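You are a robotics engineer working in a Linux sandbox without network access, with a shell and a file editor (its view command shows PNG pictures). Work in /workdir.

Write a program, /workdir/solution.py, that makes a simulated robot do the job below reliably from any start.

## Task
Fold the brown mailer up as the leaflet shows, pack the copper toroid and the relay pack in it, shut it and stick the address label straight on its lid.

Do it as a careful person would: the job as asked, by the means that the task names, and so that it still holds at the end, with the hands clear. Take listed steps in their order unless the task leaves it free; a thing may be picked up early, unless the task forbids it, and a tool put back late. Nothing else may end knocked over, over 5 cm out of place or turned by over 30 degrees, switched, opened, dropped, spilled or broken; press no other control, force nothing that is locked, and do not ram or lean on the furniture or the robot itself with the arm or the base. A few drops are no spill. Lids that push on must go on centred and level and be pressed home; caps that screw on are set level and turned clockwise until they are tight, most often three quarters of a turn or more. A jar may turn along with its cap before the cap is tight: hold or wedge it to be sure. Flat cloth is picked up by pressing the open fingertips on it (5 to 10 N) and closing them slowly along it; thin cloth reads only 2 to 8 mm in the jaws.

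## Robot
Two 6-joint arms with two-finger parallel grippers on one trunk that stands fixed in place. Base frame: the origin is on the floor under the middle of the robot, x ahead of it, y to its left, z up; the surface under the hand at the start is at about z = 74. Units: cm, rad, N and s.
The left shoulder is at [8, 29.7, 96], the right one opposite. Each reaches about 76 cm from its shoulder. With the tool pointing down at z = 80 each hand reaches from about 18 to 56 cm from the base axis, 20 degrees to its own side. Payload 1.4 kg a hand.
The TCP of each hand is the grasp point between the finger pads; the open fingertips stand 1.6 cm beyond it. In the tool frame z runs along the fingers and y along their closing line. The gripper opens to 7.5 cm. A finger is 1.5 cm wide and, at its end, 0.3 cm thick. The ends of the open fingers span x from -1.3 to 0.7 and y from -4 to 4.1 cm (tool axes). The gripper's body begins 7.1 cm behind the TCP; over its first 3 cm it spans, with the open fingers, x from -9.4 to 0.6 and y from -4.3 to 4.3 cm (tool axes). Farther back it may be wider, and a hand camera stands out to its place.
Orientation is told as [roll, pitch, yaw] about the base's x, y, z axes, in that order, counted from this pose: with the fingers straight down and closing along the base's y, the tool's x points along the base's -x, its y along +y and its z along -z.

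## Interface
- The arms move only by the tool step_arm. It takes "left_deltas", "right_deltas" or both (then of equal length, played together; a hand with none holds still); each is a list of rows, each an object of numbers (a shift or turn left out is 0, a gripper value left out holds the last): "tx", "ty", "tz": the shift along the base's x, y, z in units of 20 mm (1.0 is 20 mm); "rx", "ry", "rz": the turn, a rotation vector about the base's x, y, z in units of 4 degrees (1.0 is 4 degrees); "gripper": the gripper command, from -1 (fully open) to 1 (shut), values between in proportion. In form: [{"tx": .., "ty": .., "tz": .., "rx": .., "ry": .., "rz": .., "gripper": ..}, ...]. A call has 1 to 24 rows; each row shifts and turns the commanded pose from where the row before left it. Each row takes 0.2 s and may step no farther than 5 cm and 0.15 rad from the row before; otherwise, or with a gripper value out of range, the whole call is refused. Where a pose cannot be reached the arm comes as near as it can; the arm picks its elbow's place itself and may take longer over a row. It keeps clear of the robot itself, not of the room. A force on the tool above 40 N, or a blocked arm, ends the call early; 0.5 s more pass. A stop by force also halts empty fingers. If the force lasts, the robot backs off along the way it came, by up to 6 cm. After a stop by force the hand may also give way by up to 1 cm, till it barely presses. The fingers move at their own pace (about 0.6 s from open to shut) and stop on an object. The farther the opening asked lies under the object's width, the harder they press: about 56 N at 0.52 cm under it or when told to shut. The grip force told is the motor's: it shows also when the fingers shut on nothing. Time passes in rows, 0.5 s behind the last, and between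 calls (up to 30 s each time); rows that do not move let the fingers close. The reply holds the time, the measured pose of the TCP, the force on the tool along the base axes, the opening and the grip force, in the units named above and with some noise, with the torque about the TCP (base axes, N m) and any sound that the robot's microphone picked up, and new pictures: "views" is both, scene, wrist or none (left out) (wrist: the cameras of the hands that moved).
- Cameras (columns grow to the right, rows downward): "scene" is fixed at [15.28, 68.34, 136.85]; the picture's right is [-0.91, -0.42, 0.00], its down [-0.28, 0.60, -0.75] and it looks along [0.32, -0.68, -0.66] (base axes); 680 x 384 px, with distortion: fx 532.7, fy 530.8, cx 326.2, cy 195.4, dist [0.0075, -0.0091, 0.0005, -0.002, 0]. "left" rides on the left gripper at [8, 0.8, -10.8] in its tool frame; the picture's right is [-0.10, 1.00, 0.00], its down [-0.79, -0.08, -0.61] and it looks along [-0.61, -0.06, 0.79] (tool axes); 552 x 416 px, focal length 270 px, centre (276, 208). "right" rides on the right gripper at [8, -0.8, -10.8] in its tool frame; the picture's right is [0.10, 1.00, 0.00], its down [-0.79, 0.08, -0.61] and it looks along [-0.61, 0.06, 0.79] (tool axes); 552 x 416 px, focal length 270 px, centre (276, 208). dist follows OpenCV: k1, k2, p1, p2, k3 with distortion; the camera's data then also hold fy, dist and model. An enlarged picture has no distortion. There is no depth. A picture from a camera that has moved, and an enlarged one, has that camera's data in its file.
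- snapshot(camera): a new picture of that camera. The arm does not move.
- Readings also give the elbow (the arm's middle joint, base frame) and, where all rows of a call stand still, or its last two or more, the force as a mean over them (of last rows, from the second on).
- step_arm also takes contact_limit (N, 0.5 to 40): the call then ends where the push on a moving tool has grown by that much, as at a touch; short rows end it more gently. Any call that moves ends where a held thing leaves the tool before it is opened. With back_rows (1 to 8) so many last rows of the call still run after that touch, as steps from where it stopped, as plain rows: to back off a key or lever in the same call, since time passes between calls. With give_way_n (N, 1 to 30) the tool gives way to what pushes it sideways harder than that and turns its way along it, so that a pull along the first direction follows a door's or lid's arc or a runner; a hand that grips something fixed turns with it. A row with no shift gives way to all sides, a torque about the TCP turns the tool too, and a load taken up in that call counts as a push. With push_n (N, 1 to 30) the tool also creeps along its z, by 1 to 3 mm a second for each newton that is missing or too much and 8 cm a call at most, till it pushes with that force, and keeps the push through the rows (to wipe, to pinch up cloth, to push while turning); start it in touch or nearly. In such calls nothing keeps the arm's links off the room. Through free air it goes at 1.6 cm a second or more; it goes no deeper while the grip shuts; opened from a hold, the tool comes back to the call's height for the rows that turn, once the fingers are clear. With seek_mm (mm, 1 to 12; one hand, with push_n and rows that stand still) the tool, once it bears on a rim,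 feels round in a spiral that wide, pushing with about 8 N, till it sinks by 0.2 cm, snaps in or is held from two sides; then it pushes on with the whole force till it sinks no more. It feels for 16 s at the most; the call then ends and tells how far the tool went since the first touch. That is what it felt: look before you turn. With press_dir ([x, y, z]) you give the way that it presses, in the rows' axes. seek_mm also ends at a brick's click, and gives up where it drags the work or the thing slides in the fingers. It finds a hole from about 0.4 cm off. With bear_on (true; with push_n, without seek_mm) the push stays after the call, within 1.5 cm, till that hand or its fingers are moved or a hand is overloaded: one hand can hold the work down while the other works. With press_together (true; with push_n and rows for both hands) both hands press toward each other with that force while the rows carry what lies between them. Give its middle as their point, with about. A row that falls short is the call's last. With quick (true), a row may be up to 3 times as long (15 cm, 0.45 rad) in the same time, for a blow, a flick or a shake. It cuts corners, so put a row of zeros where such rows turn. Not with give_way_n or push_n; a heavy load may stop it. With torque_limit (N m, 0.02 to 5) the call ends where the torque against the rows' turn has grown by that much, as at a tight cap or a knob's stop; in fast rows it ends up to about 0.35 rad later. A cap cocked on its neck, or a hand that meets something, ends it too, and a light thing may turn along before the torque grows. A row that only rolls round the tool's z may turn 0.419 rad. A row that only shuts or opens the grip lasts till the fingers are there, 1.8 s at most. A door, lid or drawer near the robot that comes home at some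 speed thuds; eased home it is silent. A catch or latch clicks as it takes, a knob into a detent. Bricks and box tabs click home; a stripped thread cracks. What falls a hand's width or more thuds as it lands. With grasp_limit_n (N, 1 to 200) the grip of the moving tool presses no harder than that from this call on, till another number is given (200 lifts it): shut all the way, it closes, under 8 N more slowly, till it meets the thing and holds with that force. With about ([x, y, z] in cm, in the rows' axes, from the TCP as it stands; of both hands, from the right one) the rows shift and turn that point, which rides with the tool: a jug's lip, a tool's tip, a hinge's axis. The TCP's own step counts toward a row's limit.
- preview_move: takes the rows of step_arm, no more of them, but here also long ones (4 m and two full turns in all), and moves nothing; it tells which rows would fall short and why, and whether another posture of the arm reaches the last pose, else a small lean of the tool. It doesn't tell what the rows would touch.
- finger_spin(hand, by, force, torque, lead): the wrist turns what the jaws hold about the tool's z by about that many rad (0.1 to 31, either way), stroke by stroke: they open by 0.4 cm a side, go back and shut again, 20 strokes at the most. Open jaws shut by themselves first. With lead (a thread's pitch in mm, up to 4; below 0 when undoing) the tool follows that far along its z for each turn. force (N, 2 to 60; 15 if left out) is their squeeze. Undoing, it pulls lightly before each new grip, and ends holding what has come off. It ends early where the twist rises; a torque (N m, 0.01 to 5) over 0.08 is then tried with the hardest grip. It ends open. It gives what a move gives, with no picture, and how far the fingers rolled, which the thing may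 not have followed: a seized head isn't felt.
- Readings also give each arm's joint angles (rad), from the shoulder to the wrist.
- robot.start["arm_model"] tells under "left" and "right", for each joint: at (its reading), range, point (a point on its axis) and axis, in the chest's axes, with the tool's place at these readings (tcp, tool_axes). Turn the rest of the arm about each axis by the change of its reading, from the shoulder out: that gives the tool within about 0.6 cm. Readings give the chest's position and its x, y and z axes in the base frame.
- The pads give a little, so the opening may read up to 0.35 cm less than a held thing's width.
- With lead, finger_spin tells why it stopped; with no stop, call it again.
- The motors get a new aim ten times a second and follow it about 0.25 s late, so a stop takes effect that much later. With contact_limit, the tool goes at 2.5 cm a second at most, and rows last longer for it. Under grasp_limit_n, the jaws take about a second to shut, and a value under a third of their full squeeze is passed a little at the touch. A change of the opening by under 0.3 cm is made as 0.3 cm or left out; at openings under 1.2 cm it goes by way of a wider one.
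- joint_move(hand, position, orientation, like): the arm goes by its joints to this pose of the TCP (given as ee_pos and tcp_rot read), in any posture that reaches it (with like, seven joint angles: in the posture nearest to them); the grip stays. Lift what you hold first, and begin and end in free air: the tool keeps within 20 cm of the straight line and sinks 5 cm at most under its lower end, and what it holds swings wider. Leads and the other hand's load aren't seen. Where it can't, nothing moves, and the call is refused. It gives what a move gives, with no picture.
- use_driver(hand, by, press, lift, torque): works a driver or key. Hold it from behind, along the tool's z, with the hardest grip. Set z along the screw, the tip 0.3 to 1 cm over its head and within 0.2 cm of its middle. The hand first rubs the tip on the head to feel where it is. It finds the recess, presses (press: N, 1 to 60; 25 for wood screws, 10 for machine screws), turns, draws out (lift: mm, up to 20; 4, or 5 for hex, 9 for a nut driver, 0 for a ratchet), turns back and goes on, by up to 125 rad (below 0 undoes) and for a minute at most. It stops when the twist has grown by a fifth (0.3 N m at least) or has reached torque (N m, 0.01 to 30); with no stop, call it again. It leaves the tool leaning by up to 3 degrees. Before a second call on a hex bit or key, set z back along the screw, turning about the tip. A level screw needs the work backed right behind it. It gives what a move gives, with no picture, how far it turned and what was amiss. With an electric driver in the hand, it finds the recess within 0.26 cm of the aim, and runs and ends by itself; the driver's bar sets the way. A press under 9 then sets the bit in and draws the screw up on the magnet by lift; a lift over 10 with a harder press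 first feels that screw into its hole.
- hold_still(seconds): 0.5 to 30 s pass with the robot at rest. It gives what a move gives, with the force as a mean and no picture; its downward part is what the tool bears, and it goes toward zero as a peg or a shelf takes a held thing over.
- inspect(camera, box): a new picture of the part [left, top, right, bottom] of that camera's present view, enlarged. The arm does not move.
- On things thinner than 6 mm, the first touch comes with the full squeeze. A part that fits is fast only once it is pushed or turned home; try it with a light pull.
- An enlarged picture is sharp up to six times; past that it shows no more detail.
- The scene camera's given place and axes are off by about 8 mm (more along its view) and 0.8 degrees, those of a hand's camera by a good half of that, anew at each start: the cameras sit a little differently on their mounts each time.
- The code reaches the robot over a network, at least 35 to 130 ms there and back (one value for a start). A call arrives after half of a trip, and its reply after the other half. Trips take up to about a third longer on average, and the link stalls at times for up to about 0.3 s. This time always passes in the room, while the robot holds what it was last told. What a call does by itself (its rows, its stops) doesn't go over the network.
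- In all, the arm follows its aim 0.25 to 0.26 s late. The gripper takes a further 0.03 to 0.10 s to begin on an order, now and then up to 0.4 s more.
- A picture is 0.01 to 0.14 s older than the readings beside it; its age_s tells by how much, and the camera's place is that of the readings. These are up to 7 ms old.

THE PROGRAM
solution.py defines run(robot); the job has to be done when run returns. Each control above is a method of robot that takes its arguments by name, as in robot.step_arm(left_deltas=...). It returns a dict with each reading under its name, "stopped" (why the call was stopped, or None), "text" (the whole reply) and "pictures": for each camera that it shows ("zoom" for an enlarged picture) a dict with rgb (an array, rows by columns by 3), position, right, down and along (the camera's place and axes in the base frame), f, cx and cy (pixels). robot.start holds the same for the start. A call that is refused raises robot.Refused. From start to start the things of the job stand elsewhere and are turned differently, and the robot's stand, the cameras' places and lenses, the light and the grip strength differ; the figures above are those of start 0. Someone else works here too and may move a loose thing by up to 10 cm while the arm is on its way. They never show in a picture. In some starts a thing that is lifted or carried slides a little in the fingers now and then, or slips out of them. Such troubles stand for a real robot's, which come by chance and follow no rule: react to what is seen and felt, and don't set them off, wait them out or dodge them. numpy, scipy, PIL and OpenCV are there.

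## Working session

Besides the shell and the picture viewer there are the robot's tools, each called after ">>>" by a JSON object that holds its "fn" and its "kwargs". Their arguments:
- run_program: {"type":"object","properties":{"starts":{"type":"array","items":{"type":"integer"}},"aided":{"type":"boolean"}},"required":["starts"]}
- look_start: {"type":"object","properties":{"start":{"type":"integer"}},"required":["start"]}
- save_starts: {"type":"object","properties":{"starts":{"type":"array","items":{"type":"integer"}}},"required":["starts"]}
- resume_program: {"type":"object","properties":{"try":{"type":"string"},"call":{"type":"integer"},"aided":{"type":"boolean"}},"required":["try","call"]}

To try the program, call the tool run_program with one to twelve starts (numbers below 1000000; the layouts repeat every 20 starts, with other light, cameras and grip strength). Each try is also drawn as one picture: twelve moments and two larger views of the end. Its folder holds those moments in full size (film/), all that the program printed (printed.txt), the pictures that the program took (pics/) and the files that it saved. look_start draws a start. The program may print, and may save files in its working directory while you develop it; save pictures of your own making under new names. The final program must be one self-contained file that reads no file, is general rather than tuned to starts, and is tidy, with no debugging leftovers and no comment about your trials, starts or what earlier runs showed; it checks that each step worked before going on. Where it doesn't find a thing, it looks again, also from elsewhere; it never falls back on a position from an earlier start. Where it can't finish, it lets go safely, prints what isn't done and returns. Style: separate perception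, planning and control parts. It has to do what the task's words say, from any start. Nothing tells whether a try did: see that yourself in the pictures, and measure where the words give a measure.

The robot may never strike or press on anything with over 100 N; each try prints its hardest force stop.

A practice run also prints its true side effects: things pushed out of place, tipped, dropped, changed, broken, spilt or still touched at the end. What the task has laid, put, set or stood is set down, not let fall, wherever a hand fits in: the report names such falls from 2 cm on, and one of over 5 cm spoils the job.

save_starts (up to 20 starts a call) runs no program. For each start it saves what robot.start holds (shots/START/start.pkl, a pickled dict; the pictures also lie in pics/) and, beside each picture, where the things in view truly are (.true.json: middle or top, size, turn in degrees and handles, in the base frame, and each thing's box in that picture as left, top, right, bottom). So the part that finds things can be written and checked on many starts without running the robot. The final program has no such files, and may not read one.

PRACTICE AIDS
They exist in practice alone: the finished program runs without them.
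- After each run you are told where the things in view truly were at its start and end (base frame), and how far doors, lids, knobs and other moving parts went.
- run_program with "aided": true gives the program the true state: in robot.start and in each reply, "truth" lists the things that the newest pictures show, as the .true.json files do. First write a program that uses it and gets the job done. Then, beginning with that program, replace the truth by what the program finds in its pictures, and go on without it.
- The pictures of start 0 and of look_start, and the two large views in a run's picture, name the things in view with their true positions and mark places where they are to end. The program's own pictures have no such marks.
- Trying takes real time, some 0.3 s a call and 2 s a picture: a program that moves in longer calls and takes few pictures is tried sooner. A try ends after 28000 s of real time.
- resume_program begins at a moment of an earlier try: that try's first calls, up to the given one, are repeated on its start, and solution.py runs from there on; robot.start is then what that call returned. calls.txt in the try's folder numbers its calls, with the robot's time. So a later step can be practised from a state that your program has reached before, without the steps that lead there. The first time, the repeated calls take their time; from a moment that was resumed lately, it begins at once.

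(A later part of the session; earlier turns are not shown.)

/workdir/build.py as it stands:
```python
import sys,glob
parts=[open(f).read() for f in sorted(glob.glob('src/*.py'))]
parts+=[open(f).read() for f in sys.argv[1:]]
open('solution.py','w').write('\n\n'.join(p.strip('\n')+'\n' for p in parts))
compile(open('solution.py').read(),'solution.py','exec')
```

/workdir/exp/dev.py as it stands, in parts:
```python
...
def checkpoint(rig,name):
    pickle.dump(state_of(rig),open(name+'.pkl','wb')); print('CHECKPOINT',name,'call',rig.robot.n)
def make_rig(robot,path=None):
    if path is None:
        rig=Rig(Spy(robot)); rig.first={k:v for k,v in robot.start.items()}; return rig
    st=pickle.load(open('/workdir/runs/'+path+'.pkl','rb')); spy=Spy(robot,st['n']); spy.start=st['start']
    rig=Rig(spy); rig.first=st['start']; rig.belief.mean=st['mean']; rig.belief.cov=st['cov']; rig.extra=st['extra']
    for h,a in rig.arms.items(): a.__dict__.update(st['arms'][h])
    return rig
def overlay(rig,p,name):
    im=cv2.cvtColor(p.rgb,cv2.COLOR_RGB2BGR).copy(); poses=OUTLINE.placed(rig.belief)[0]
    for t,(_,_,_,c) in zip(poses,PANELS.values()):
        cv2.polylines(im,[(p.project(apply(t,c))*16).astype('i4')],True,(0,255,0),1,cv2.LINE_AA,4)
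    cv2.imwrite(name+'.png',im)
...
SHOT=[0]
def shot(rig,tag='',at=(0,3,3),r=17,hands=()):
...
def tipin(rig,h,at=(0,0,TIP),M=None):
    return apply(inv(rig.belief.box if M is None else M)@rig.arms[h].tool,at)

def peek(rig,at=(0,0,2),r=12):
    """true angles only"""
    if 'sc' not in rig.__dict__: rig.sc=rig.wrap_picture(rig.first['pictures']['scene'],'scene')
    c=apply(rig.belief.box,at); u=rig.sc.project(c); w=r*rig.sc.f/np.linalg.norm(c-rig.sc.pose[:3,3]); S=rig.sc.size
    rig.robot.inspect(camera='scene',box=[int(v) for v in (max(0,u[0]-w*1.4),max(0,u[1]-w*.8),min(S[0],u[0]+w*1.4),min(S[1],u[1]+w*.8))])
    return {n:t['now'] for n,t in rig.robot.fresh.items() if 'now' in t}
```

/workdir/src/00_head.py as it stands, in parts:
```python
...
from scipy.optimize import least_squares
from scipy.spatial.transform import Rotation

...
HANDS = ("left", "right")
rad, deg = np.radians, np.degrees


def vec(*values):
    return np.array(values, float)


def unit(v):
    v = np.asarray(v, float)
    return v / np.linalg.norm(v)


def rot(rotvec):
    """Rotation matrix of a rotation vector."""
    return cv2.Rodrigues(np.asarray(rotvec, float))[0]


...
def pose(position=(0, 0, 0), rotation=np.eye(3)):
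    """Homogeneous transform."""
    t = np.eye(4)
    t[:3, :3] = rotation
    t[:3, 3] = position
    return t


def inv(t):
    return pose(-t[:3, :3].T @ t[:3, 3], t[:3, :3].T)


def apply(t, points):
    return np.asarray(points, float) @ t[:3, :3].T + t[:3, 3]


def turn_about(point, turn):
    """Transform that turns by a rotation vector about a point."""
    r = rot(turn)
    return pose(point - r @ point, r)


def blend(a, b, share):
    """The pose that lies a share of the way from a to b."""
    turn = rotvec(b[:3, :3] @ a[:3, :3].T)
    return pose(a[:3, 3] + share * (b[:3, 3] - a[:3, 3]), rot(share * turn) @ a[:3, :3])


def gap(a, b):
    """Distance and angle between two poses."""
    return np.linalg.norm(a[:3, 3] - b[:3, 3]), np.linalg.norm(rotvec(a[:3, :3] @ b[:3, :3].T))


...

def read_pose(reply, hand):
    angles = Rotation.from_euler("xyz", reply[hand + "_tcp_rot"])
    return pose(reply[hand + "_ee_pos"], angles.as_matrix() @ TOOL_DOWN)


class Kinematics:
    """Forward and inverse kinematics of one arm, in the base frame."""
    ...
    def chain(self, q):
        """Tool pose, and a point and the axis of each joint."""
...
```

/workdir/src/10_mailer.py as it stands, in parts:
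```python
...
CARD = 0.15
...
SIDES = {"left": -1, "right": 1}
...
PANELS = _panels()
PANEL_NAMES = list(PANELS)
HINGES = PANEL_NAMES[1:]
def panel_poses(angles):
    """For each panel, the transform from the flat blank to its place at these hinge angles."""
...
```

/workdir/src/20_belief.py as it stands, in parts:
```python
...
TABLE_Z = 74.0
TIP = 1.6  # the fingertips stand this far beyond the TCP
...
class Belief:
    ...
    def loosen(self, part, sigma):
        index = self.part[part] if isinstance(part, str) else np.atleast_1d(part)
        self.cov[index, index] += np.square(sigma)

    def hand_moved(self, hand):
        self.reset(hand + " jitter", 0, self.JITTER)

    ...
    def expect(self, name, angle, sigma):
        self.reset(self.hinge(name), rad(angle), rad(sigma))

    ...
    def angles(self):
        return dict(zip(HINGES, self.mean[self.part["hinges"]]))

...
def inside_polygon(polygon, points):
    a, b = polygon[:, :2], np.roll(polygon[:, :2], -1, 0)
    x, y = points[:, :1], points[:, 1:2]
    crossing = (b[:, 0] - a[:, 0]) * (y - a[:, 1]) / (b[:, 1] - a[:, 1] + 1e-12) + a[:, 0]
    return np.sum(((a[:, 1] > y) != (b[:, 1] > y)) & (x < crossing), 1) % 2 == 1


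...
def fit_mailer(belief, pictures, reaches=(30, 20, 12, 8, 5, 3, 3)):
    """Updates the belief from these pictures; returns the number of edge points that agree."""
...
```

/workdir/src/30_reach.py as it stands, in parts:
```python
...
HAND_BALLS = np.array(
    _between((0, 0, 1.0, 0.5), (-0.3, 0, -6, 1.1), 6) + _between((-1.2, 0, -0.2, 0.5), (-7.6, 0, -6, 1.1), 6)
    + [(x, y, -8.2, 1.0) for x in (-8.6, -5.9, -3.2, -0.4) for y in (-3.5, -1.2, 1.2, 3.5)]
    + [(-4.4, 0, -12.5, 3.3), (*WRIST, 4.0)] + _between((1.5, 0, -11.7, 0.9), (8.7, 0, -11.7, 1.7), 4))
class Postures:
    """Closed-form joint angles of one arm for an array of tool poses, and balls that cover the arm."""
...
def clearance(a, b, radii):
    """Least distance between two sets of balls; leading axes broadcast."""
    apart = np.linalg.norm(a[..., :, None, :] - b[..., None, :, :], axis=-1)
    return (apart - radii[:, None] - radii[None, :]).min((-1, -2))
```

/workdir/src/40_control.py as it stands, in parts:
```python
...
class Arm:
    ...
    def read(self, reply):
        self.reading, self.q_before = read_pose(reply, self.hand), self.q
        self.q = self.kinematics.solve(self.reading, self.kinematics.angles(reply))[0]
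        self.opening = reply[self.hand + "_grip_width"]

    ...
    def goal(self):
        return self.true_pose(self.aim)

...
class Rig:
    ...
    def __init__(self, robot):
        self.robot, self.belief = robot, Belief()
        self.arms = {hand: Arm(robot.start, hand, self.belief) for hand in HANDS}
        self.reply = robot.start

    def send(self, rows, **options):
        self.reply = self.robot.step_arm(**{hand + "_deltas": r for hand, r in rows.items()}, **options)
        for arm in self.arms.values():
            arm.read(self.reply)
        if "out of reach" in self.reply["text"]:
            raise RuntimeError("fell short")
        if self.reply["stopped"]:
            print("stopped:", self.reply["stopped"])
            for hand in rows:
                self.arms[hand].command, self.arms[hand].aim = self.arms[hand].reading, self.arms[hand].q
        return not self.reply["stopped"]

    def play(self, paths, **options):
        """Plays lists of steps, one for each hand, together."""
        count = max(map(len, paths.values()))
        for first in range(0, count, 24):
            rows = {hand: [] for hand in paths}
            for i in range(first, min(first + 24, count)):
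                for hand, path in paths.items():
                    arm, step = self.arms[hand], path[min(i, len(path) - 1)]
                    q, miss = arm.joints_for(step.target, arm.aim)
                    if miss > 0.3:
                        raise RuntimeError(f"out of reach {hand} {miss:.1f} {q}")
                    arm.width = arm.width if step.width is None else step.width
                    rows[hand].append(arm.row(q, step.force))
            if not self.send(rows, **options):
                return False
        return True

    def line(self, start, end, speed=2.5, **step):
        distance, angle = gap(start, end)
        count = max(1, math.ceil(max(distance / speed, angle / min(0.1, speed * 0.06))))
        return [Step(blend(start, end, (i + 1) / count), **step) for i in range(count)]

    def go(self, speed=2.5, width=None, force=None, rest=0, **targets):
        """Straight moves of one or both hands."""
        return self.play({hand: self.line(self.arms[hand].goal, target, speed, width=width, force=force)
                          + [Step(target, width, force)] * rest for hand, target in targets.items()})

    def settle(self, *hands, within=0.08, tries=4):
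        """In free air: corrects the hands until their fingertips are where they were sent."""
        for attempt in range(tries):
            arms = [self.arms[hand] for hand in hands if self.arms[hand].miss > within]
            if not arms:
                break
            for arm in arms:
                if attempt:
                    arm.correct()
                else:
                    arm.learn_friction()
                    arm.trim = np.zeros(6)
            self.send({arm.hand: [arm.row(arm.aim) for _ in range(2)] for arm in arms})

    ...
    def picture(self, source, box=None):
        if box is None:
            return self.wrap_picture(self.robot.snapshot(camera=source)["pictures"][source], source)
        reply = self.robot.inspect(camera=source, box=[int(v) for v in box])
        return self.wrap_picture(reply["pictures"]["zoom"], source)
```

```bash
cd /workdir && cat > an6.py <<'E'
import pickle,glob,re
for f in sorted(glob.glob('src/*.py')): exec(open(f).read())
np.set_printoptions(precision=1,suppress=True,linewidth=200)
D=pickle.load(open('runs/029_start14/log.pkl','rb')); K=Kinematics(D['start'],'right'); hits=[];free=[]
for d in D['data']:
    m=re.search(r'\(row (\d+): ([^;]*); short by ([\d.]+)',d['text']); P=Postures(K,d['ts'])
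    if m and 'body' in m[2]:
        i=int(m[1])-1
        if i==0: continue
        c=P.centres[i]+X*min(float(m[3]),1); hits.append(c); free+=list(P.centres[:i])
    elif m: free+=list(P.centres[:int(m[1])-1])
    else: free+=list(P.centres)
hits=np.array(hits);free=np.array(free); R=P.radii; print(len(hits),len(free))
def dist(C,x):
    lo=vec(-50,-x[1],x[2]);hi=vec(x[0],x[1],x[3]); e=np.maximum(np.maximum(lo-C,C-hi),0); d1=np.linalg.norm(e,axis=-1)-R
    lo=vec(-50,-x[5],0);hi=vec(x[4],x[5],x[3]); e=np.maximum(np.maximum(lo-C,C-hi),0); d2=np.linalg.norm(e,axis=-1)-R
    return np.minimum(d1,d2).min(-1)
x0=vec(15,38,86,92,10,38)
r=least_squares(lambda x:np.r_[dist(hits,x),np.minimum(dist(free[::2],x),0),(x-x0)*.02],x0,loss='cauchy',f_scale=.7); print(r.x); d=dist(hits,r.x); print(np.percentile(d,[0,2,5,10,25,50,75,90,95,98,100]))
for i in np.flatnonzero(abs(d)>1.3)[:25]:
    c=hits[i]; k=np.argmin(c[:,0]-R+100*(c[:,2]>105)); print(round(d[i],1),'tip',c[0],'nearest',k,c[k],R[k])
E
python3 an6.py
```

```text
156 3038
[16.3 42.7 77.5 85.8 10.  38. ]
[-1.1 -0.8 -0.7 -0.6 -0.2  0.1  0.6  2.1  6.8  7.4 10.4]
4.4 tip [ 21.  -16.1  87.2] nearest 33 [  9.2 -22.1  95.3] 1.7
2.7 tip [ 19.2 -30.5  87. ] nearest 33 [ 10.4 -33.8  99.3] 1.7
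6.7 tip [ 16.5 -26.6  93. ] nearest 33 [  8.  -31.7 104.8] 1.7
7.2 tip [ 24.4 -37.1  87.1] nearest 33 [ 11.  -35.8  94.7] 1.7
7.6 tip [ 19.2 -26.   93.4] nearest 33 [ 10.  -38.2  95.1] 1.7
6.8 tip [ 17.4 -30.5  93.1] nearest 33 [ 10.1 -39.  103.6] 1.7
4.6 tip [ 23.1 -29.8  87.2] nearest 33 [ 10.  -23.4  92.1] 1.7
2.8 tip [ 19.4 -24.1  87. ] nearest 33 [ 12.6 -25.9 100.7] 1.7
7.4 tip [ 24.1 -31.1  87.1] nearest 33 [ 12.7 -34.1  97. ] 1.7
10.4 tip [ 24.3 -37.4  93.2] nearest 33 [ 10.9 -34.5 100.2] 1.7
8.4 tip [ 26.1 -29.7  87.2] nearest 33 [ 14.1 -31.4  96.6] 1.7
4.1 tip [ 21.4 -29.2  87.1] nearest 29 [ 12.4 -26.3 102.6] 4.0
4.9 tip [ 21.8 -25.9  81. ] nearest 33 [ 13.8 -28.5  93.9] 1.7
1.6 tip [ 23.3 -19.4  81.1] nearest 33 [ 10.4 -22.3  89.1] 1.7
6.8 tip [ 15.8 -32.7  93.1] nearest 33 [  3.6 -37.9 101. ] 1.7
6.8 tip [ 14.7 -22.4  93.1] nearest 15 [  7.6 -18.1 103.2] 1.0
6.8 tip [ 23.5 -29.2  87. ] nearest 33 [ 13.5 -28.5  98.6] 1.7
```

```bash
cd /workdir
python3 - <<'E'
import re
p='/workdir/src/00_head.py'; s=open(p).read()
s=s.replace("from scipy.spatial.transform import Rotation","from scipy.spatial import cKDTree\nfrom scipy.spatial.transform import Rotation")
s=s.replace('''def read_pose(reply, hand):''','''def aimed(up, camera):
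    """Tool axes with the wrist toward `up` from the fingertips and the camera's side toward `camera`."""
    along = -unit(up)
    side = unit(camera - along * (camera @ along))
    return np.c_[side, np.cross(along, side), along]


def placed(axes, point, own):
    """The tool pose with these axes that puts a point of the tool frame on a given point."""
    return pose(point - axes @ np.asarray(own, float), axes)


def heading(angle):
    return vec(math.cos(angle), math.sin(angle), 0)


def read_pose(reply, hand):''')
s=s.replace('''rad, deg = np.radians, np.degrees
''','''OTHER = {"left": "right", "right": "left"}
rad, deg = np.radians, np.degrees


class Trouble(Exception):
    """A step did not work out."""
''')
open(p,'w').write(s)
p='/workdir/src/10_mailer.py'; s=open(p).read()
s+='''

def _scatter(outline, spacing=0.8):
    edge = [a + (b - a) * share for a, b in zip(outline, np.roll(outline, -1, 0))
            for share in np.arange(0, 1, spacing / np.linalg.norm(b - a))]
    low, high = outline.min(0), outline.max(0)
    grid = np.array([(u, v, low[2]) for u in np.arange(low[0], high[0], spacing) for v in np.arange(low[1], high[1], spacing)])
    return np.vstack([edge, grid[inside_polygon(outline, grid)]])


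PANEL_POINTS = {name: _scatter(panel[3]) for name, panel in PANELS.items()}


def mailer_points(angles, names=PANEL_NAMES):
    """Points all over the named panels at these hinge angles."""
    poses = panel_poses(angles)
    return np.vstack([apply(poses[name], PANEL_POINTS[name]) for name in names])
'''
open(p,'w').write(s)
p='/workdir/src/20_belief.py'; s=open(p).read()
m=re.search(r'def inside_polygon.*?\n\n\n',s,re.S); f=m[0]; s=s.replace(f,''); open(p,'w').write(s)
p='/workdir/src/00_head.py'; s=open(p).read(); s=s.replace('def aimed(',f+'def aimed('); open(p,'w').write(s)
E
cat >> src/30_reach.py <<'E'


TIP_CORNERS = np.array([(x, y, TIP) for x in (-0.55, 0.6) for y in (-0.28, 0.28)])
FINGER_BALLS = 12  # the first balls of a hand are those of its fingers
ARM_GAP = 1.5


def tip_corner(axes, direction):
    """The corner of the shut fingertips that lies farthest along a direction."""
    return TIP_CORNERS[np.argmax(TIP_CORNERS @ axes.T @ direction)]


class Block:
    """An obstacle: a box with a pose and half sizes."""

    def __init__(self, place, half):
        self.place, self.half = place, np.asarray(half, float)

    def distance(self, points):
        beyond = np.abs(apply(inv(self.place), points)) - self.half
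        return np.linalg.norm(np.maximum(beyond, 0), axis=-1) + np.minimum(beyond.max(-1), 0)


class Room:
    """What the arms have to keep clear of."""

    BEAM = Block(pose((0, 0, 81)), (16.6, 43, 5.3))

    def __init__(self, kinematics):
        self.kinematics, self.things = kinematics, {}

    def postures(self, hand, tools):
        return Postures(self.kinematics[hand], np.asarray(tools))

    def leeway(self, hand, postures, card=None):
        """For each posture, how far (cm) it stays from the joints' limits, the robot, the table and the things."""
        centres, radii = postures.centres, postures.radii
        gaps = np.minimum.reduce([block.distance(centres) for block in [self.BEAM, *self.things.values()]]) - radii
        own = slice(len(HAND_BALLS))
        column = np.linalg.norm((centres[..., own, :] - self.kinematics[hand].points[0])[..., :2], axis=-1)
        gaps[..., own] = np.minimum(gaps[..., own], column - radii[own] - 8)
        body = slice(FINGER_BALLS, None)
        gaps[..., body] = np.minimum(gaps[..., body], centres[..., body, 2] - radii[body] - TABLE_Z)
        if card is not None and len(card):
            gaps = np.minimum(gaps, cKDTree(card).query(centres, distance_upper_bound=9)[0] - radii)
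        return np.minimum(gaps.min(-1), deg(postures.margin) / 5)
E
cat > src/35_strokes.py <<'E'
# ---------------------------------------------------------------- planning: strokes, in the mailer's frame


class Step:
    """One row's aim for one hand: the tool's pose, the opening and the force to push with."""

    def __init__(self, target, width=None, force=None):
        self.target, self.width, self.force = target, width, force

    def within(self, frame):
        return Step(frame @ self.target, self.width, None if self.force is None else frame[:3, :3] @ self.force)


class Flap:
    """A flat panel that a shut fingertip catches by its outer edge and folds over."""

    def __init__(self, name, spot, lean, slant, camera):
        """spot: the point on the edge; lean (outward) and slant (toward the camera's side) are the finger's."""
        _, point, axis, _ = PANELS[name]
        self.name, self.out = name, np.cross(Z, axis)
        self.length = (vec(*spot, 0) - point) @ self.out
        self.hinge = vec(*spot, CARD / 2) - self.length * self.out
        sideways = axis * np.sign(axis @ camera + 1e-9)
        self.axes = aimed(Z + self.out * math.tan(lean) + sideways * math.tan(slant), camera)
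        self.corner = tip_corner(self.axes, -self.out - Z)
        self.face = lean - rad(8) * abs(self.axes[:, 1] @ self.out)

    def direction(self, angle):
        return self.out * math.cos(angle) + Z * math.sin(angle)

    def tool(self, angle, depth, beyond=0.0):
        """The tool's pose with the panel's edge lying on the finger, `depth` above its tip."""
        upright = math.pi / 2 - self.face
        tip = (self.hinge + self.length * self.direction(angle) - depth * self.direction(max(angle, upright))
               - CARD / 2 * self.direction(angle + math.pi / 2))
        return placed(self.axes, tip + beyond * self.out, self.corner)


def press_pose(point, up, camera):
    """Shut fingertips standing on a point of the card."""
    axes = aimed(up, camera)
    return placed(axes, vec(point[0], point[1], CARD), tip_corner(axes, -Z))


def press_poses(hand, points, frame):
    """Ways for one hand to press on one of these points, the more upright ones first."""
    side = frame[:3, :3].T @ Y * -SIDES[hand]
    near = frame[:3, :3].T @ -X
    leans = [(15, 15), (25, 0), (25, 25), (5, 30), (25, -15), (38, 0), (35, 25), (15, 40), (38, -20), (48, 0)]
    return np.array([press_pose(point, Z + side * math.tan(rad(out)) + near * math.tan(rad(back)),
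                                near * math.cos(rad(turn)) + side * math.sin(rad(turn)))
                     for out, back in leans for turn in (45, 0, 90) for point in points])


def raised(tool, height):
    return pose(np.asarray(height) * Z) @ tool
E
python3 - <<'E'
import re
p='/workdir/src/40_control.py'; s=open(p).read()
s=re.sub(r'class Step:.*?\n\n\n','',s,1,re.S)
s=s.replace('''        self.reply = robot.start
''','''        self.room = Room({hand: arm.kinematics for hand, arm in self.arms.items()})
        self.reply = robot.start
''')
s=s.replace('raise RuntimeError("fell short")','raise Trouble("a move fell short")').replace('raise RuntimeError(f"out of reach {hand} {miss:.1f} {q}")','raise Trouble(f"out of the {hand} arm\'s reach")')
s=s.replace('''    def settle(self''','''    def follow(self, route, widths):
        """Moves through a list of joint angles for each hand, at the greatest allowed pace."""
        paths = {hand: [] for hand in HANDS}
        for start, end in zip(route, route[1:]):
            for stage in sweep(self.room, start, end, 3.8, 0.12):
                for hand in HANDS:
                    paths[hand].append(Step(stage[hand], widths.get(hand)))
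        moved = [hand for hand in HANDS if hand in widths or any(np.any(way[hand] != route[0][hand]) for way in route)]
        return self.play({hand: paths[hand] for hand in moved})

    def travel(self, widths=None, **targets):
        """Takes one or both hands through free air to these poses."""
        card = apply(self.belief.box, mailer_points(self.belief.angles))
        route = plan_route(self.room, {hand: arm.goal for hand, arm in self.arms.items()}, targets, card)
        if not self.follow(route, widths or {}):
            raise Trouble("a hand met something on its way")

    def settle(self''')
open(p,'w').write(s)
E
cat > src/32_routes.py <<'E'
def rest_pose(hand, height=94.0):
    """A place for a hand that has nothing to do."""
    side = -SIDES[hand]
    return pose((36, 30 * side, height), aimed(Z - 0.2 * X, -X + 0.3 * side * Y))


def sweep(room, start, end, stride, turn):
    """Tool poses of both hands on the way between two sets of joint angles, in steps of a given size."""
    poses = lambda share: {hand: room.kinematics[hand].chain(start[hand] + share * (end[hand] - start[hand]))[0]
                           for hand in HANDS}
    coarse = [poses(share) for share in np.linspace(0, 1, 5)]
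    steps = np.array([gap(a[hand], b[hand]) for a, b in zip(coarse, coarse[1:]) for hand in HANDS]) / [stride, turn]
    count = max(1, math.ceil(4 * steps.max()))
    return [poses((i + 1) / count) for i in range(count)]


def lifted(room, hand, tool, height):
    """Joint angles with the fingertips at least so high, as nearly over the given pose as the arm can."""
    rise = max(0.0, height - apply(tool, [0, 0, TIP])[2])
    inward = unit((room.kinematics[hand].points[0] - tool[:3, 3]) * [1, 1, 0])
    tilts = [turn_about(tool[:3, 3], np.cross(Z, inward) * rad(tilt)) @ tool for tilt in (0, 10, 20, 30, 40)]
    postures = room.postures(hand, [raised(option, rise) for option in tilts])
    return postures.q[np.argmax(postures.margin > rad(4))]


def plan_route(room, now, targets, card):
    """Joint angles for both hands from their present poses to the targets, clear of everything."""
    goals = {**now, **targets}
    start, end = ({hand: room.postures(hand, tools[hand]).q for hand in HANDS} for tools in (now, goals))
    rests = {hand: room.postures(hand, rest_pose(hand)).q for hand in HANDS}
    top = max([card[:, 2].max()] + [TABLE_Z + 2]) + 2.5

    def candidates():
        yield [start, end]
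        for height in (top, top + 4, top + 9):
            up, over = ({hand: lifted(room, hand, tools[hand], height) if hand in targets else start[hand]
                         for hand in HANDS} for tools in (now, goals))
            yield [start, up, end]
            yield [start, over, end]
            yield [start, up, over, end]
            for hand in targets if len(targets) == 2 else ():
                yield [start, up, {**up, hand: over[hand]}, over, end]
            yield [start, up, {**up, **{hand: rests[hand] for hand in targets}}, over, end]

    def leeways(tools):
        postures = {hand: room.postures(hand, [stage[hand] for stage in tools]) for hand in HANDS}
        apart = clearance(postures["left"].centres, postures["right"].centres, postures["left"].radii)
        return np.array([room.leeway(hand, postures[hand], card) for hand in targets] + [apart - 0.5])

    needed = np.minimum(leeways([now, goals]).min(1) - 0.15, 1.5)
    best = (-np.inf, None)
    for route in candidates():
        tools = [stage for a, b in zip(route, route[1:]) for stage in sweep(room, a, b, 2.0, 0.15)]
        spare = (leeways(tools).min(1) - needed).min()
        if spare >= 0:
            return route
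        best = max(best, (spare, route), key=lambda pair: pair[0])
    if best[0] < -1.0:
        raise Trouble("no clear way for the hands")
    return best[1]


def choose_hold(room, hand, frame, holds, worker_tools, card):
    """The first of these pressing poses that leaves room for the other hand's stroke, or None."""
    tools = frame @ holds
    postures = room.postures(hand, np.stack([tools, pose(2 * Z) @ tools], 1))
    fit = room.leeway(hand, postures, card).min(1) > 0.8
    worker = room.postures(OTHER[hand], worker_tools)
    for index in np.flatnonzero(fit):
        if clearance(postures.centres[index, :, None], worker.centres, worker.radii).min() > ARM_GAP:
            return holds[index]
    return None
E
cat > an7.py <<'E'
import pickle,glob,time
for f in sorted(glob.glob('src/*.py')): exec(open(f).read())
np.set_printoptions(precision=1,suppress=True,linewidth=200)
st=pickle.load(open('shots/14/start.pkl','rb')); room=Room({h:Kinematics(st,h) for h in HANDS})
def test(name,hand,spots,leans,slants,cams,line):
    print(name,hand)
    for x in range(24,47,2):
        row=''
        for y in range(-14,15,2):
            F=pose((x,y,74),rot(-Z*math.pi/2)); ch='.'
            for k,(le,sl,sp,cam) in enumerate((le,sl,sp,cam) for le in leans for sl in slants for sp in spots for cam in cams):
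                f=Flap(name,sp,rad(le),rad(sl),cam); T=F@np.array([f.tool(rad(a),d) for a,d in((0,0),(60,0),(120,1.2),(178,1.2))])
                if room.leeway(hand,room.postures(hand,T)).min()<.8: continue
                ch='w'
                if choose_hold(room,OTHER[hand],F,press_poses(OTHER[hand],line(sp),F),T,None) is not None: ch=str(leans.index(le))+str(slants.index(sl)); break
            row+='%3s'%ch
        print(x,row)
test('right wing','right',[(12.44,15.4)],[-6],[0,15,25],[-Y],lambda s:[(-10,15.4),(-5,15.4)])
test('tuck','right',[(3,24.02)],[-8,-15,-22,-30],[0,-15],[-Y],lambda s:[(s[0]-2,v) for v in(-8,-2,4,12)])
test('front','right',[(5,-10.2)],[-6,-14],[0,15,25],[X],lambda s:[(s[0]-2,v) for v in(16,12,7)])
E
time python3 an7.py
```

```text
right wing right
24  00 00 00 00 00 00 00 00 00 00 00 01 01 01 02
26  00 00 00 00 00 00 00 00 00 00 01 01 01 02 02
28  00 00 00 00 00 00 00 00 00 01 01 01 02 02  .
30  00 00 00 00 00 00 00 00 01 01 01 02 02  .  .
32  00 00 00 00 00 00 01 01 01 01 02 02 02  .  .
34  00 00 00 00 01 01 01 01 01 02 02 02  .  .  .
36  00 01 01 01 01 01 01 02 02 02 02  .  .  .  .
38  01 01 01 01 01 01 02 02 02  .  .  .  .  .  .
40  01 01 01 01 02 02 02 02  .  .  .  .  .  .  .
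42  01 02 02 02 02 02  .  .  .  .  .  .  .  .  .
44  02 02 02 02  .  .  .  .  .  .  .  .  .  .  .
46  02 02  .  .  .  .  .  .  .  .  .  .  .  .  .
tuck right
24  00 00 00 00 00 00 00 00 10 10  w  w  w  w  .
26  00 00 00 00 00 00 10 10 10  w  w  w  w  .  .
28  00 00 00 00 10 10 10 20 20 20 30 30  .  .  .
30  00 00 10 10 10 10 20 20 30 30 30  .  .  .  .
32  10 10 10 20 20 20 20 30 30 30  .  .  .  .  .
34  20 20 20 20 20 30 30 30  .  .  .  .  .  .  .
36  20 20 30 30 30 30  .  .  .  .  .  .  .  .  .
38  30 30 30 30  .  .  .  .  .  .  .  .  .  .  .
40  30 30  .  .  .  .  .  .  .  .  .  .  .  .  .
42   .  .  .  .  .  .  .  .  .  .  .  .  .  .  .
44   .  .  .  .  .  .  .  .  .  .  .  .  .  .  .
46   .  .  .  .  .  .  .  .  .  .  .  .  .  .  .
front right
24   .  .  .  .  .  .  .  .  .  .  .  .  .  .  .
26   .  .  .  .  .  .  .  .  .  .  .  .  .  .  .
28   .  .  .  .  .  .  .  .  .  .  .  .  .  .  .
30  11 10 10 10 10 10 10 10 10 10 10 10 10 10 11
32  00 00 00 00 00 00 00 00 00 00 00 00 00 00 00
34  01 00 00 00 00 00 00 00 00 00 00 00 00 00 01
36  02 01 00 01 01 01 00 00 00 00 00 00 00 01 01
38  02 02 02 01 01 01 01 01 01 00 00 00 00 01 01
40   w 02 02 02 02 02 01 01 01 01 01 00 01 01 02
42   w  w 02 02 02 02 02 02 02 01 01 01 01 02 02
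44   w  w  w  w 02 02 02 02 02 02 02 02 02 02 02
46   w  w  w  w  w  w  w 02 02 02 02 02 02  .  .<stdin>:3: DeprecationWarning: 'count' is passed as positional argument

real	0m12.666s
user	0m10.630s
sys	0m2.036s
```

```bash
cd /workdir && cat > exp/skills.py <<'E'
def snap(rig,tag,hands=HANDS,fit=True,reaches=(20,12,8,5,3,3)):
    """look with hand cameras, keep pictures + truth for offline work"""
    pics=[];fr={}
    for h in hands:
        rig.belief.hand_moved(h); pics.append(rig.picture(h)); fr.update(rig.robot.fresh)
    SHOT[0]+=1
    pickle.dump(dict(pics=[{k:v for k,v in p.__dict__.items() if k not in('smooth','warmth')} for p in pics],mean=rig.belief.mean,cov=rig.belief.cov,truth=fr),open('k%02d_%s.pkl'%(SHOT[0],tag),'wb'))
    n=fit_mailer(rig.belief,pics,reaches) if fit else 0
    for p in pics: overlay(rig,p,'s%02d_%s_%s'%(SHOT[0],tag,p.source))
    m=fr.get('brown mailer',{}); ab=lambda n:''.join(w[0] for w in n.replace('lid wing','g').split()) if n not in('lid',) else n
    b=rig.belief.mean[rig.belief.part['box']]; A=rig.belief.angles
    al=lambda n:n.replace(' wall top',' top').replace(' lid wing',' wing').replace(' wall','').replace(' flap','')
    print(SHOT[0],tag,'n',n,'box %.2f %.2f %.1f'%(b[0],b[1],deg(b[5])),'true',m.get('centre'),m.get('yaw'),m.get('tilt'),' '.join('%s=%d/%d'%(al(n),t['now'],deg(A.get(al(n),9))) for n,t in sorted(fr.items()) if 'now' in t and (abs(t['now'])>.6 or abs(A.get(al(n),9))>.02)),'t',rig.reply['time'])
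    return {al(n):t['now'] for n,t in fr.items() if 'now' in t}
def truth_angles(rig,tag='',at=(0,3,3),r=17):
    p=shot(rig,tag,at,r); al=lambda n:n.replace(' wall top',' top').replace(' lid wing',' wing').replace(' wall','').replace(' flap','')
    T={al(n):t['now'] for n,t in rig.robot.fresh.items() if 'now' in t}
    for n,v in T.items():
        if n in HINGES and abs(v)>1: rig.belief.expect(n,v,1)
    return T
def nudged(rig,shift=.4,turn=2):
    rig.belief.loosen('box',[shift,shift,0,0,0,rad(turn)])
def play(rig,frame,**paths):
    return rig.play({h:[s.within(frame) for s in p] for h,p in paths.items()})
def drag(rig,goal,spots):
    B=rig.belief.box; holds={h:B@press_poses(h,[spots[h]],B)[3] for h in HANDS}
    rig.travel(widths={h:0 for h in HANDS},**{h:raised(holds[h],1.5) for h in HANDS})
    paths={}
    for h in HANDS:
        p=vec(*spots[h],CARD); at=lambda s:pose(apply(blend(B,goal,s),p)-apply(B,p))@holds[h]
        d=gap(at(0),at(1))[0]; n=max(3,int(max(gap(B,goal)[0]+10*gap(B,goal)[1],1)/.8)); way=unit(at(1)[:3,3]-at(0)[:3,3])
        paths[h]=[Step(raised(holds[h],z)) for z in(.8,.3)]+[Step(holds[h],force=-Z*f) for f in(2,5,8)]+[Step(at((i+1)/n),force=-Z*8+way*2) for i in range(n)]+[Step(at(1),force=-Z*8+way*2)]*2+[Step(at(1),force=-Z*f) for f in(8,4,0)]+[Step(raised(at(1),z)) for z in(.5,1.5,3)]
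    rig.play(paths)
    rig.belief.mean[rig.belief.part['box'][[0,1,5]]]=[goal[0,3],goal[1,3],math.atan2(goal[1,0],goal[0,0])]; nudged(rig,1,4)
def hold_down(hold,force=15):
    return [Step(raised(hold,z)) for z in(.6,.2)]+[Step(hold,force=-Z*force*s) for s in(1/3,2/3,1)]
def catch(rig,flap,hand,hold,top=55,push=6):
    other=OTHER[hand]; B=rig.belief.box; arm=rig.arms[hand]; out=flap.out
    rig.travel(widths={h:0 for h in HANDS},**{hand:B@raised(flap.tool(0,0,.25),2.5),other:B@raised(hold,2.5)})
    snap(rig,'pre_'+flap.name); B=rig.belief.box; plant=flap.tool(0,0,.25)
    rig.go(speed=1,**{hand:B@raised(plant,1),other:B@raised(hold,1)}); rig.settle(hand)
    slid=lambda s:pose(out*.4*s)@hold
    W=[Step(raised(plant,z)) for z in(.6,.2)]+[Step(plant,force=-Z*f) for f in(2,4,6)]+[Step(plant,force=-Z*6-out*push*s) for s in(.25,.5,.75,1,1,1)]+[Step(plant,force=-out*push-Z*n) for n in(4,2,0)]
    H=hold_down(hold)+[Step(slid(s),force=-Z*15+out*9*s) for s in(.25,.5,.75,1,1,1)]+[Step(slid(.75),force=-Z*15+out*push)]
    play(rig,B,**{hand:W,other:H})
    P=lambda t:Step(flap.tool(rad(t),0,.15),force=-push*(out*np.cos(rad(t))+.5*Z*np.sin(rad(t))))
    play(rig,B,**{hand:[P(t) for t in list(range(2,20,2))+list(range(20,top+1,3))]})
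    tip=tipin(rig,hand,flap.corner); ang=deg(np.arctan2(tip[2],(tip-flap.hinge)@out)); print('   caught? tip angle %.0f radius %.2f/%.2f'%(ang,np.hypot(tip[2],(tip-flap.hinge)@out),flap.length),peek(rig,tip,6).get(TRUE[flap.name]))
    r=rad(ang)
    play(rig,B,**{hand:[Step(flap.tool(r,0,.15),force=-out*push*s) for s in(.5,0)]+[Step(flap.tool(r,0,b)) for b in(.6,1.4,2.2)],other:[Step(slid(.5),force=-Z*15+out*push*s) for s in(.5,0)]})
    rig.belief.mean[rig.belief.part['box'][:2]]+=(B[:3,:3]@out)[:2]*.25; nudged(rig,.2,1); rig.belief.expect(flap.name,.42*ang,8)
    return B@slid(.5)
TRUE={'right wing':'right lid wing','left wing':'left lid wing','front':'front wall','tuck':'tuck flap','right inner':'right inner wall','left inner':'left inner wall'}
def fold_over(rig,flap,hand,end=172,dwell=0,depth=1.3):
    B=rig.belief.box; a=rig.belief.angles[flap.name]; out=flap.out; depth=min(depth,flap.length*np.sin(a)-.3)
    S=rig.line(inv(B)@rig.arms[hand].goal,flap.tool(a,depth,.7),1)+[Step(flap.tool(a,depth,b)) for b in(.4,.1)]+[Step(flap.tool(a,depth),force=-out*f) for f in(1.5,3)]
    t=deg(a)
    while t<end:
        t=min(end,t+(4 if t<50 else 8)); S.append(Step(flap.tool(rad(t),depth),force=-out*np.interp(t,[30,80,140],[3,1,0])))
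    play(rig,B,**{hand:S+[S[-1]]})
    if dwell: rig.robot.hold_still(seconds=dwell)
    print('   folded',tipin(rig,hand,flap.corner),peek(rig,flap.hinge,6).get(TRUE[flap.name]))
    S=[Step(flap.tool(rad(t),depth)) for t in range(end-12,65,-12)]; last=S[-1].target
    play(rig,B,**{hand:S+[Step(pose(out*.5*k+Z*.9*k)@last) for k in(1,2,3)]})
    rig.belief.expect(flap.name,.55*end,6)
def let_go(rig,hand,height=3):
    g=rig.arms[hand].goal; rig.play({hand:[Step(g,force=-Z*f) for f in(7,0)]+[Step(raised(g,z)) for z in(.5,1.5,height)]})
def crease(rig,name,hand,spot,lean,slant,cam,line,end=172,dwell=0):
    B=rig.belief.box; flap=Flap(name,spot,rad(lean),rad(slant),cam)
    T=B@np.array([flap.tool(rad(a),d) for a,d in((0,0),(60,0),(120,1.2),(178,1.2))])
    pts=mailer_points(rig.belief.angles); card=apply(B,pts[pts[:,2]>.5])
    hold=choose_hold(rig.room,OTHER[hand],B,press_poses(OTHER[hand],line,B),T,card); print('hold',apply(hold,[0,0,TIP]),'up',-hold[:3,2],'cam',hold[:3,0],'leeway',rig.room.leeway(hand,rig.room.postures(hand,T),card))
    catch(rig,flap,hand,hold); A=snap(rig,'caught_'+name); 
    truth_angles(rig,'caught',flap.hinge,7)
    if rig.belief.angles[name]<rad(10): raise Trouble('not caught')
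    fold_over(rig,flap,hand,end,dwell); let_go(rig,OTHER[hand]); nudged(rig,.2,1); snap(rig,'done_'+name); truth_angles(rig,'done',flap.hinge,9)
E
cat > exp/e20.py <<'E'
def run(robot):
    rig=make_rig(robot,'011_start14/cal')
    drag(rig,pose((33,-2,74),rot(Z*rad(-100))),{'left':(-11,1),'right':(11,1)}); snap(rig,'dragged'); checkpoint(rig,'dragged')
    crease(rig,'right wing','right',(12.44,15.4),-6,10,-Y,[(-9,15.4),(-5,15.4)]); checkpoint(rig,'rw')
    crease(rig,'left wing','left',(-12.44,15.4),-6,25,-Y,[(4,15.4),(2,15.4)]); checkpoint(rig,'lw')
E
python3 build.py exp/dev.py exp/skills.py exp/e20.py
```

```text
(no output)
```

>>> {"fn": "resume_program", "kwargs": {"try": "011_start14", "call": 32, "aided": true}}

```text
start 14: the program crashed; ended at 84 s after 19 calls; force stops 0; side effects: order left dust is still touched; picture: runs/030_start14/film.png
truly, at the start (base frame, cm): brown mailer middle [38.2, 2.4, 74.1], turned -85.0 degrees; copper toroid middle [48.5, 26.3, 74.8], turned 20.0 degrees; brown mailer inside top [38.6, 2.4, 74.3], turned -85.0 degrees; relay pack middle [32.5, 27.2, 74.8], turned -124.0 degrees; address label middle [57.9, -29.0, 81.6], turned -109.0 degrees; brown mailer left wall top middle [36.9, 17.1, 74.1], turned to -0.0 degrees (shut 90.0, open 0.0); brown mailer left inner wall middle [36.7, 20.1, 74.1], turned to -0.0 degrees (shut 90.0, open 0.0); brown mailer left outer wall middle [37.2, 14.0, 74.1], turned to -0.0 degrees (shut 90.0, open 0.0); brown mailer right front ear middle [32.0, -8.7, 74.1], turned to -0.0 degrees (shut 90.0, open 0.0); brown mailer left front ear middle [30.2, 12.1, 74.1], turned to -0.0 degrees (shut 90.0, open 0.0); brown mailer front wall middle [31.0, 1.7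, 74.1], turned to 0.0 degrees (shut 90.0, open 0.0); brown mailer left back ear middle [44.5, 13.4, 74.1], turned to 0.0 degrees (shut 90.0, open 0.0); brown mailer right outer wall middle [39.3, -9.2, 74.1], turned to -0.0 degrees (shut 90.0, open 0.0); brown mailer right wall top middle [39.5, -12.4, 74.1], turned to -0.0 degrees (shut 90.0, open 0.0); brown mailer right inner wall middle [39.8, -15.4, 74.1], turned to -0.0 degrees (shut 90.0, open 0.0); brown mailer left lid wing middle [51.8, 13.3, 74.1], turned to 0.0 degrees (shut 90.0, open 0.0)
truly, at the end (base frame, cm): brown mailer middle [34.3, -1.1, 74.2], turned -96.0 degrees; copper toroid middle [48.5, 26.3, 74.8], turned 20.0 degrees; brown mailer inside top [34.7, -1.2, 74.3], turned -96.0 degrees; relay pack middle [32.5, 27.2, 74.8], turned -124.0 degrees; address label middle [57.9, -29.0, 81.6], turned -109.0 degrees; brown mailer left lid wing middle [49.7, 7.1, 74.1], turned to 0.1 degrees (shut 90.0, open 0.0); brown mailer right lid wing middle [47.8, -12.2, 74.2], turned to -0.1 degrees (shut 90.0, open 0.0); brown mailer left back ear middle [42.5, 8.5, 74.2], turned to 1.4 degrees (shut 90.0, open 0.0); brown mailer lid middle [48.8, -2.6, 74.2], turned to 0.0 degrees (shut 90.0, open 0.0); brown mailer right back ear middle [40.4, -12.2, 74.2], turned to 0.0 degrees (shut 90.0, open 0.0); brown mailer tuck flap middle [55.6, -3.3, 74.2], turned to 0.2 degrees (shut 90.0, open 0.0); brown mailer back wall middle [41.6, -1.9, 74.2], turned to 0.1 degrees (shut 90.0, open 0.0); brown mailer left outer wall middle [35.5, 10.5, 74.2], turned to 0.6 degrees (shut 90.0, open 0.0); brown mailer right outer wall middle [33.2, -12.7, 74.2], turned to -0.2 degrees (shut 90.0, open 0.0); brown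 mailer right wall top middle [32.8, -15.9, 74.2], turned to 0.1 degrees (shut 90.0, open 0.0); brown mailer left wall top middle [35.8, 13.6, 74.2], turned to 0.2 degrees (shut 90.0, open 0.0)
truly, parts that move: brown mailer left wall top turns from 90 (shut) to 0 (open) degrees: -0 at the start, -0 to 0.2 on the way, 0.2 at the end; brown mailer left inner wall turns from 90 (shut) to 0 (open) degrees: -0 at the start, -0 to -0 on the way, -0 at the end; brown mailer left outer wall turns from 90 (shut) to 0 (open) degrees: -0 at the start, -0 to 0.6 on the way, 0.6 at the end; brown mailer right front ear turns from 90 (shut) to 0 (open) degrees: -0 at the start, -0 to 0.1 on the way, 0.1 at the end; brown mailer left front ear turns from 90 (shut) to 0 (open) degrees: -0 at the start, -0 to -0 on the way, 0 at the end; brown mailer front wall turns from 90 (shut) to 0 (open) degrees: 0 at the start, 0 to 0 on the way, 0 at the end; brown mailer left back ear turns from 90 (shut) to 0 (open) degrees: 0 at the start, 0 to 1.4 on the way, 1.4 at the end; brown mailer right outer wall turns from 90 (shut) to 0 (open) degrees: -0 at the start, -0.2 to -0 on the way, -0.2 at the end
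1 dragged n 257 box 34.13 -1.26 -96.1 true [34.3, -1.1, 74.2] -96.0 0  t 65.0
CHECKPOINT dragged call 36
hold [-8.83 16.    0.37] up [-0.22 -0.28  0.94] cam [ 0.17 -0.96 -0.24] leeway [7.32 5.78 3.58 2.68]
2 pre_right wing n 145 box 34.19 -1.22 -95.6 true [34.3, -1.1, 74.2] -96.0 0  t 67.9
   caught? tip angle 63 radius 3.07/4.74 -0.1
3 caught_right wing n 146 box 34.11 -1.24 -95.6 true [34.3, -1.1, 74.2] -96.0 0 left back ear=1/0 right wing=0/1 t 83.2
4 caught [34.3, -1.1, 74.2] -96.0 0 lbe=1
Traceback (most recent call last):
  File "solution.py", line 1088, in run
    crease(rig,'right wing','right',(12.44,15.4),-6,10,-Y,[(-9,15.4),(-5,15.4)]); checkpoint(rig,'rw')
    ~~~~~~^^^^^^^^^^^^^^^^^^^^^^^^^^^^^^^^^^^^^^^^^^^^^^^^^^^^^^^^^^^^^^^^^^^^^^
  File "solution.py", line 1081, in crease
    if rig.belief.angles[name]<rad(10): raise Trouble('not caught')
                                        ^^^^^^^^^^^^^^^^^^^^^^^^^^^
<run_path>.Trouble: not caught
```

```bash
cd /workdir; cat > last.sh <<'E'
d=$(ls -d runs/* | tail -1); echo $d; cut -c1-${1:-260} $d/printed.txt
E
sh last.sh
```

```text
runs/030_start14
1 dragged n 257 box 34.13 -1.26 -96.1 true [34.3, -1.1, 74.2] -96.0 0  t 65.0
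CHECKPOINT dragged call 36
hold [-8.83 16.    0.37] up [-0.22 -0.28  0.94] cam [ 0.17 -0.96 -0.24] leeway [7.32 5.78 3.58 2.68]
2 pre_right wing n 145 box 34.19 -1.22 -95.6 true [34.3, -1.1, 74.2] -96.0 0  t 67.9
   caught? tip angle 63 radius 3.07/4.74 -0.1
3 caught_right wing n 146 box 34.11 -1.24 -95.6 true [34.3, -1.1, 74.2] -96.0 0 left back ear=1/0 right wing=0/1 t 83.2
4 caught [34.3, -1.1, 74.2] -96.0 0 lbe=1
Traceback (most recent call last):
  File "solution.py", line 1088, in run
    crease(rig,'right wing','right',(12.44,15.4),-6,10,-Y,[(-9,15.4),(-5,15.4)]); checkpoint(rig,'rw')
    ~~~~~~^^^^^^^^^^^^^^^^^^^^^^^^^^^^^^^^^^^^^^^^^^^^^^^^^^^^^^^^^^^^^^^^^^^^^^
  File "solution.py", line 1081, in crease
    if rig.belief.angles[name]<rad(10): raise Trouble('not caught')
                                        ^^^^^^^^^^^^^^^^^^^^^^^^^^^
<run_path>.Trouble: not caught
```

```bash
cd /workdir && cat > exp/e21.py <<'E'
def run(robot):
    rig=make_rig(robot,'030_start14/dragged'); hand,other='right','left'
    flap=Flap('right wing',(12.44,15.4),rad(-6),rad(10),-Y); B=rig.belief.box; out=flap.out; push=6
    T=B@np.array([flap.tool(rad(a),d) for a,d in((0,0),(60,0),(120,1.2),(178,1.2))])
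    hold=choose_hold(rig.room,other,B,press_poses(other,[(-9,15.4)],B),T,None)
    rig.travel(widths={h:0 for h in HANDS},**{hand:B@raised(flap.tool(0,0,.25),2.5),other:B@raised(hold,2.5)})
    snap(rig,'pre'); B=rig.belief.box; plant=flap.tool(0,0,.25)
    def rep(tag,pic=True):
        print(tag,'W',tipin(rig,hand,flap.corner,B),'H',tipin(rig,other,tip_corner(hold[:3,:3],-Z),B),'lagW',deg(rig.arms[hand].sent-rig.arms[hand].q),'lagH',deg(rig.arms[other].sent-rig.arms[other].q))
        if pic:
            p=rig.picture(hand,[216,130,336,220]); cv2.imwrite('z_%s.png'%tag,p.rgb[...,::-1])
    rig.go(speed=1,**{hand:B@raised(plant,1),other:B@raised(hold,1)}); rep('0over',0); rig.settle(hand); rep('1settled')
    slid=lambda s:pose(out*.4*s)@hold
    play(rig,B,right=[Step(raised(plant,z)) for z in(.6,.2)]+[Step(plant,force=-Z*f) for f in(2,4,6)],left=hold_down(hold)); rep('2planted')
    play(rig,B,right=[Step(plant,force=-Z*6-out*push*s) for s in(.25,.5,.75,1,1,1)],left=[Step(slid(s),force=-Z*15+out*9*s) for s in(.25,.5,.75,1,1,1)]); rep('3slid')
    play(rig,B,right=[Step(plant,force=-out*push-Z*n) for n in(4,2,0)],left=[Step(slid(.75),force=-Z*15+out*push)]); rep('4unloaded')
    P=lambda t:Step(flap.tool(rad(t),0,.15),force=-push*(out*np.cos(rad(t))+.5*Z*np.sin(rad(t))))
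    for t in (0,8,16): play(rig,B,right=[P(t+k) for k in(2,4,6,8)]); rep('5up%02d'%t)
E
python3 build.py exp/dev.py exp/skills.py exp/e21.py
```

```text
(no output)
```

>>> {"fn": "resume_program", "kwargs": {"try": "030_start14", "call": 36, "aided": true}}

```text
start 14: the program ran to its end; ended at 82 s after 21 calls; force stops 0; side effects: order left dust is still touched; order right dust is still touched; picture: runs/031_start14/film.png
truly, at the start (base frame, cm): brown mailer middle [38.2, 2.4, 74.1], turned -85.0 degrees; copper toroid middle [48.5, 26.3, 74.8], turned 20.0 degrees; brown mailer inside top [38.6, 2.4, 74.3], turned -85.0 degrees; relay pack middle [32.5, 27.2, 74.8], turned -124.0 degrees; address label middle [57.9, -29.0, 81.6], turned -109.0 degrees; brown mailer left wall top middle [36.9, 17.1, 74.1], turned to -0.0 degrees (shut 90.0, open 0.0); brown mailer left inner wall middle [36.7, 20.1, 74.1], turned to -0.0 degrees (shut 90.0, open 0.0); brown mailer left outer wall middle [37.2, 14.0, 74.1], turned to -0.0 degrees (shut 90.0, open 0.0); brown mailer right front ear middle [32.0, -8.7, 74.1], turned to -0.0 degrees (shut 90.0, open 0.0); brown mailer left front ear middle [30.2, 12.1, 74.1], turned to -0.0 degrees (shut 90.0, open 0.0); brown mailer front wall middle [31.0, 1.7, 74.1], turned to 0.0 degrees (shut 90.0, open 0.0); brown mailer left back ear middle [44.5, 13.4, 74.1], turned to 0.0 degrees (shut 90.0, open 0.0); brown mailer right outer wall middle [39.3, -9.2, 74.1], turned to -0.0 degrees (shut 90.0, open 0.0); brown mailer right wall top middle [39.5, -12.4, 74.1], turned to -0.0 degrees (shut 90.0, open 0.0); brown mailer right inner wall middle [39.8, -15.4, 74.1], turned to -0.0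 degrees (shut 90.0, open 0.0); brown mailer left lid wing middle [51.8, 13.3, 74.1], turned to 0.0 degrees (shut 90.0, open 0.0)
truly, at the end (base frame, cm): brown mailer middle [34.2, -1.4, 74.2], turned -96.0 degrees; copper toroid middle [48.5, 26.3, 74.8], turned 20.0 degrees; brown mailer inside top [34.6, -1.4, 74.3], turned -96.0 degrees; relay pack middle [32.5, 27.2, 74.8], turned -124.0 degrees; address label middle [57.9, -29.0, 81.6], turned -109.0 degrees; brown mailer left lid wing middle [49.7, 6.7, 74.1], turned to 0.0 degrees (shut 90.0, open 0.0); brown mailer right lid wing middle [47.6, -12.6, 74.4], turned to 7.0 degrees (shut 90.0, open 0.0); brown mailer left back ear middle [42.5, 8.2, 74.2], turned to 0.1 degrees (shut 90.0, open 0.0); brown mailer right back ear middle [40.3, -12.5, 74.2], turned to 0.1 degrees (shut 90.0, open 0.0); brown mailer lid middle [48.7, -2.9, 74.1], turned to -0.0 degrees (shut 90.0, open 0.0); brown mailer tuck flap middle [55.5, -3.7, 74.2], turned to 0.2 degrees (shut 90.0, open 0.0); brown mailer back wall middle [41.6, -2.2, 74.2], turned to -0.0 degrees (shut 90.0, open 0.0); brown mailer left outer wall middle [35.5, 10.2, 74.2], turned to 0.0 degrees (shut 90.0, open 0.0); brown mailer right outer wall middle [33.0, -13.0, 74.2], turned to -0.1 degrees (shut 90.0, open 0.0); brown mailer right wall top middle [32.7, -16.1, 74.2], turned to 0.1 degrees (shut 90.0, open 0.0); brown mailer left wall top middle [35.8, 13.3, 74.2], turned to 0.2 degrees (shut 90.0, open 0.0)
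truly, parts that move: brown mailer left wall top turns from 90 (shut) to 0 (open) degrees: -0 at the start, -0 to 0.2 on the way, 0.2 at the end; brown mailer left inner wall turns from 90 (shut) to 0 (open) degrees: -0 at the start, -0 to -0 on the way, -0 at the end; brown mailer left outer wall turns from 90 (shut) to 0 (open) degrees: -0 at the start, -0 to -0 on the way, 0 at the end; brown mailer right front ear turns from 90 (shut) to 0 (open) degrees: -0 at the start, -0 to 0.1 on the way, 0.1 at the end; brown mailer left front ear turns from 90 (shut) to 0 (open) degrees: -0 at the start, -0 to -0 on the way, 0 at the end; brown mailer front wall turns from 90 (shut) to 0 (open) degrees: 0 at the start, 0 to 0 on the way, 0 at the end; brown mailer left back ear turns from 90 (shut) to 0 (open) degrees: 0 at the start, 0 to 0.1 on the way, 0.1 at the end; brown mailer right outer wall turns from 90 (shut) to 0 (open) degrees: -0 at the start, -0.1 to -0 on the way, -0.1 at the end
1 pre n 141 box 34.12 -1.22 -95.7 true [34.3, -1.1, 74.2] -96.0 0  t 67.7
0over W [12.77 15.13  1.29] H [-8.99 15.4   1.4 ] lagW [-0.31  1.68  0.13 -0.83 -0.47 -0.71] lagH [-0.37  0.87  1.7  -1.83  0.52 -0.17]
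1settled W [12.6  15.59  1.09] H [-8.97 15.58  1.37] lagW [-0.27  1.4   0.47  0.71 -0.23 -0.55] lagH [-0.32  0.81  1.65 -1.31  0.55 -0.18]
2planted W [12.66 15.42 -0.11] H [-9.25 14.91 -0.09] lagW [ 0.37  3.06  1.28 -0.84 -0.43 -0.21] lagH [ 0.17  6.19  3.66  4.39  3.24 -1.59]
3slid W [12.35 15.35 -0.04] H [-8.42 14.93  0.01] lagW [ 1.94  0.36 -0.32 -4.61 -5.72  1.91] lagH [ 3.3   5.62  1.56 -0.64 -5.02  1.82]
4unloaded W [12.34 15.43  0.04] H [-8.35 14.86  0.02] lagW [ 1.96 -1.49 -1.1  -4.18 -5.25  1.59] lagH [ 1.41  4.1   3.8   1.55 -1.02 -0.16]
5up00 W [12.35 15.4   0.09] H [-8.35 14.86  0.02] lagW [ 2.08 -1.85 -1.59 -2.24 -5.05  1.96] lagH [ 1.41  4.1   3.8   1.55 -1.02 -0.16]
5up08 W [12.33 15.38  0.32] H [-8.35 14.86  0.02] lagW [ 2.08 -2.27 -1.45 -1.91 -4.45  2.06] lagH [ 1.41  4.1   3.8   1.55 -1.02 -0.16]
5up16 W [12.3  15.37  0.67] H [-8.34 14.86  0.02] lagW [ 2.18 -2.13 -2.02 -1.01 -4.16  2.19] lagH [ 1.44  4.13  3.71  1.66 -0.9  -0.14]
```

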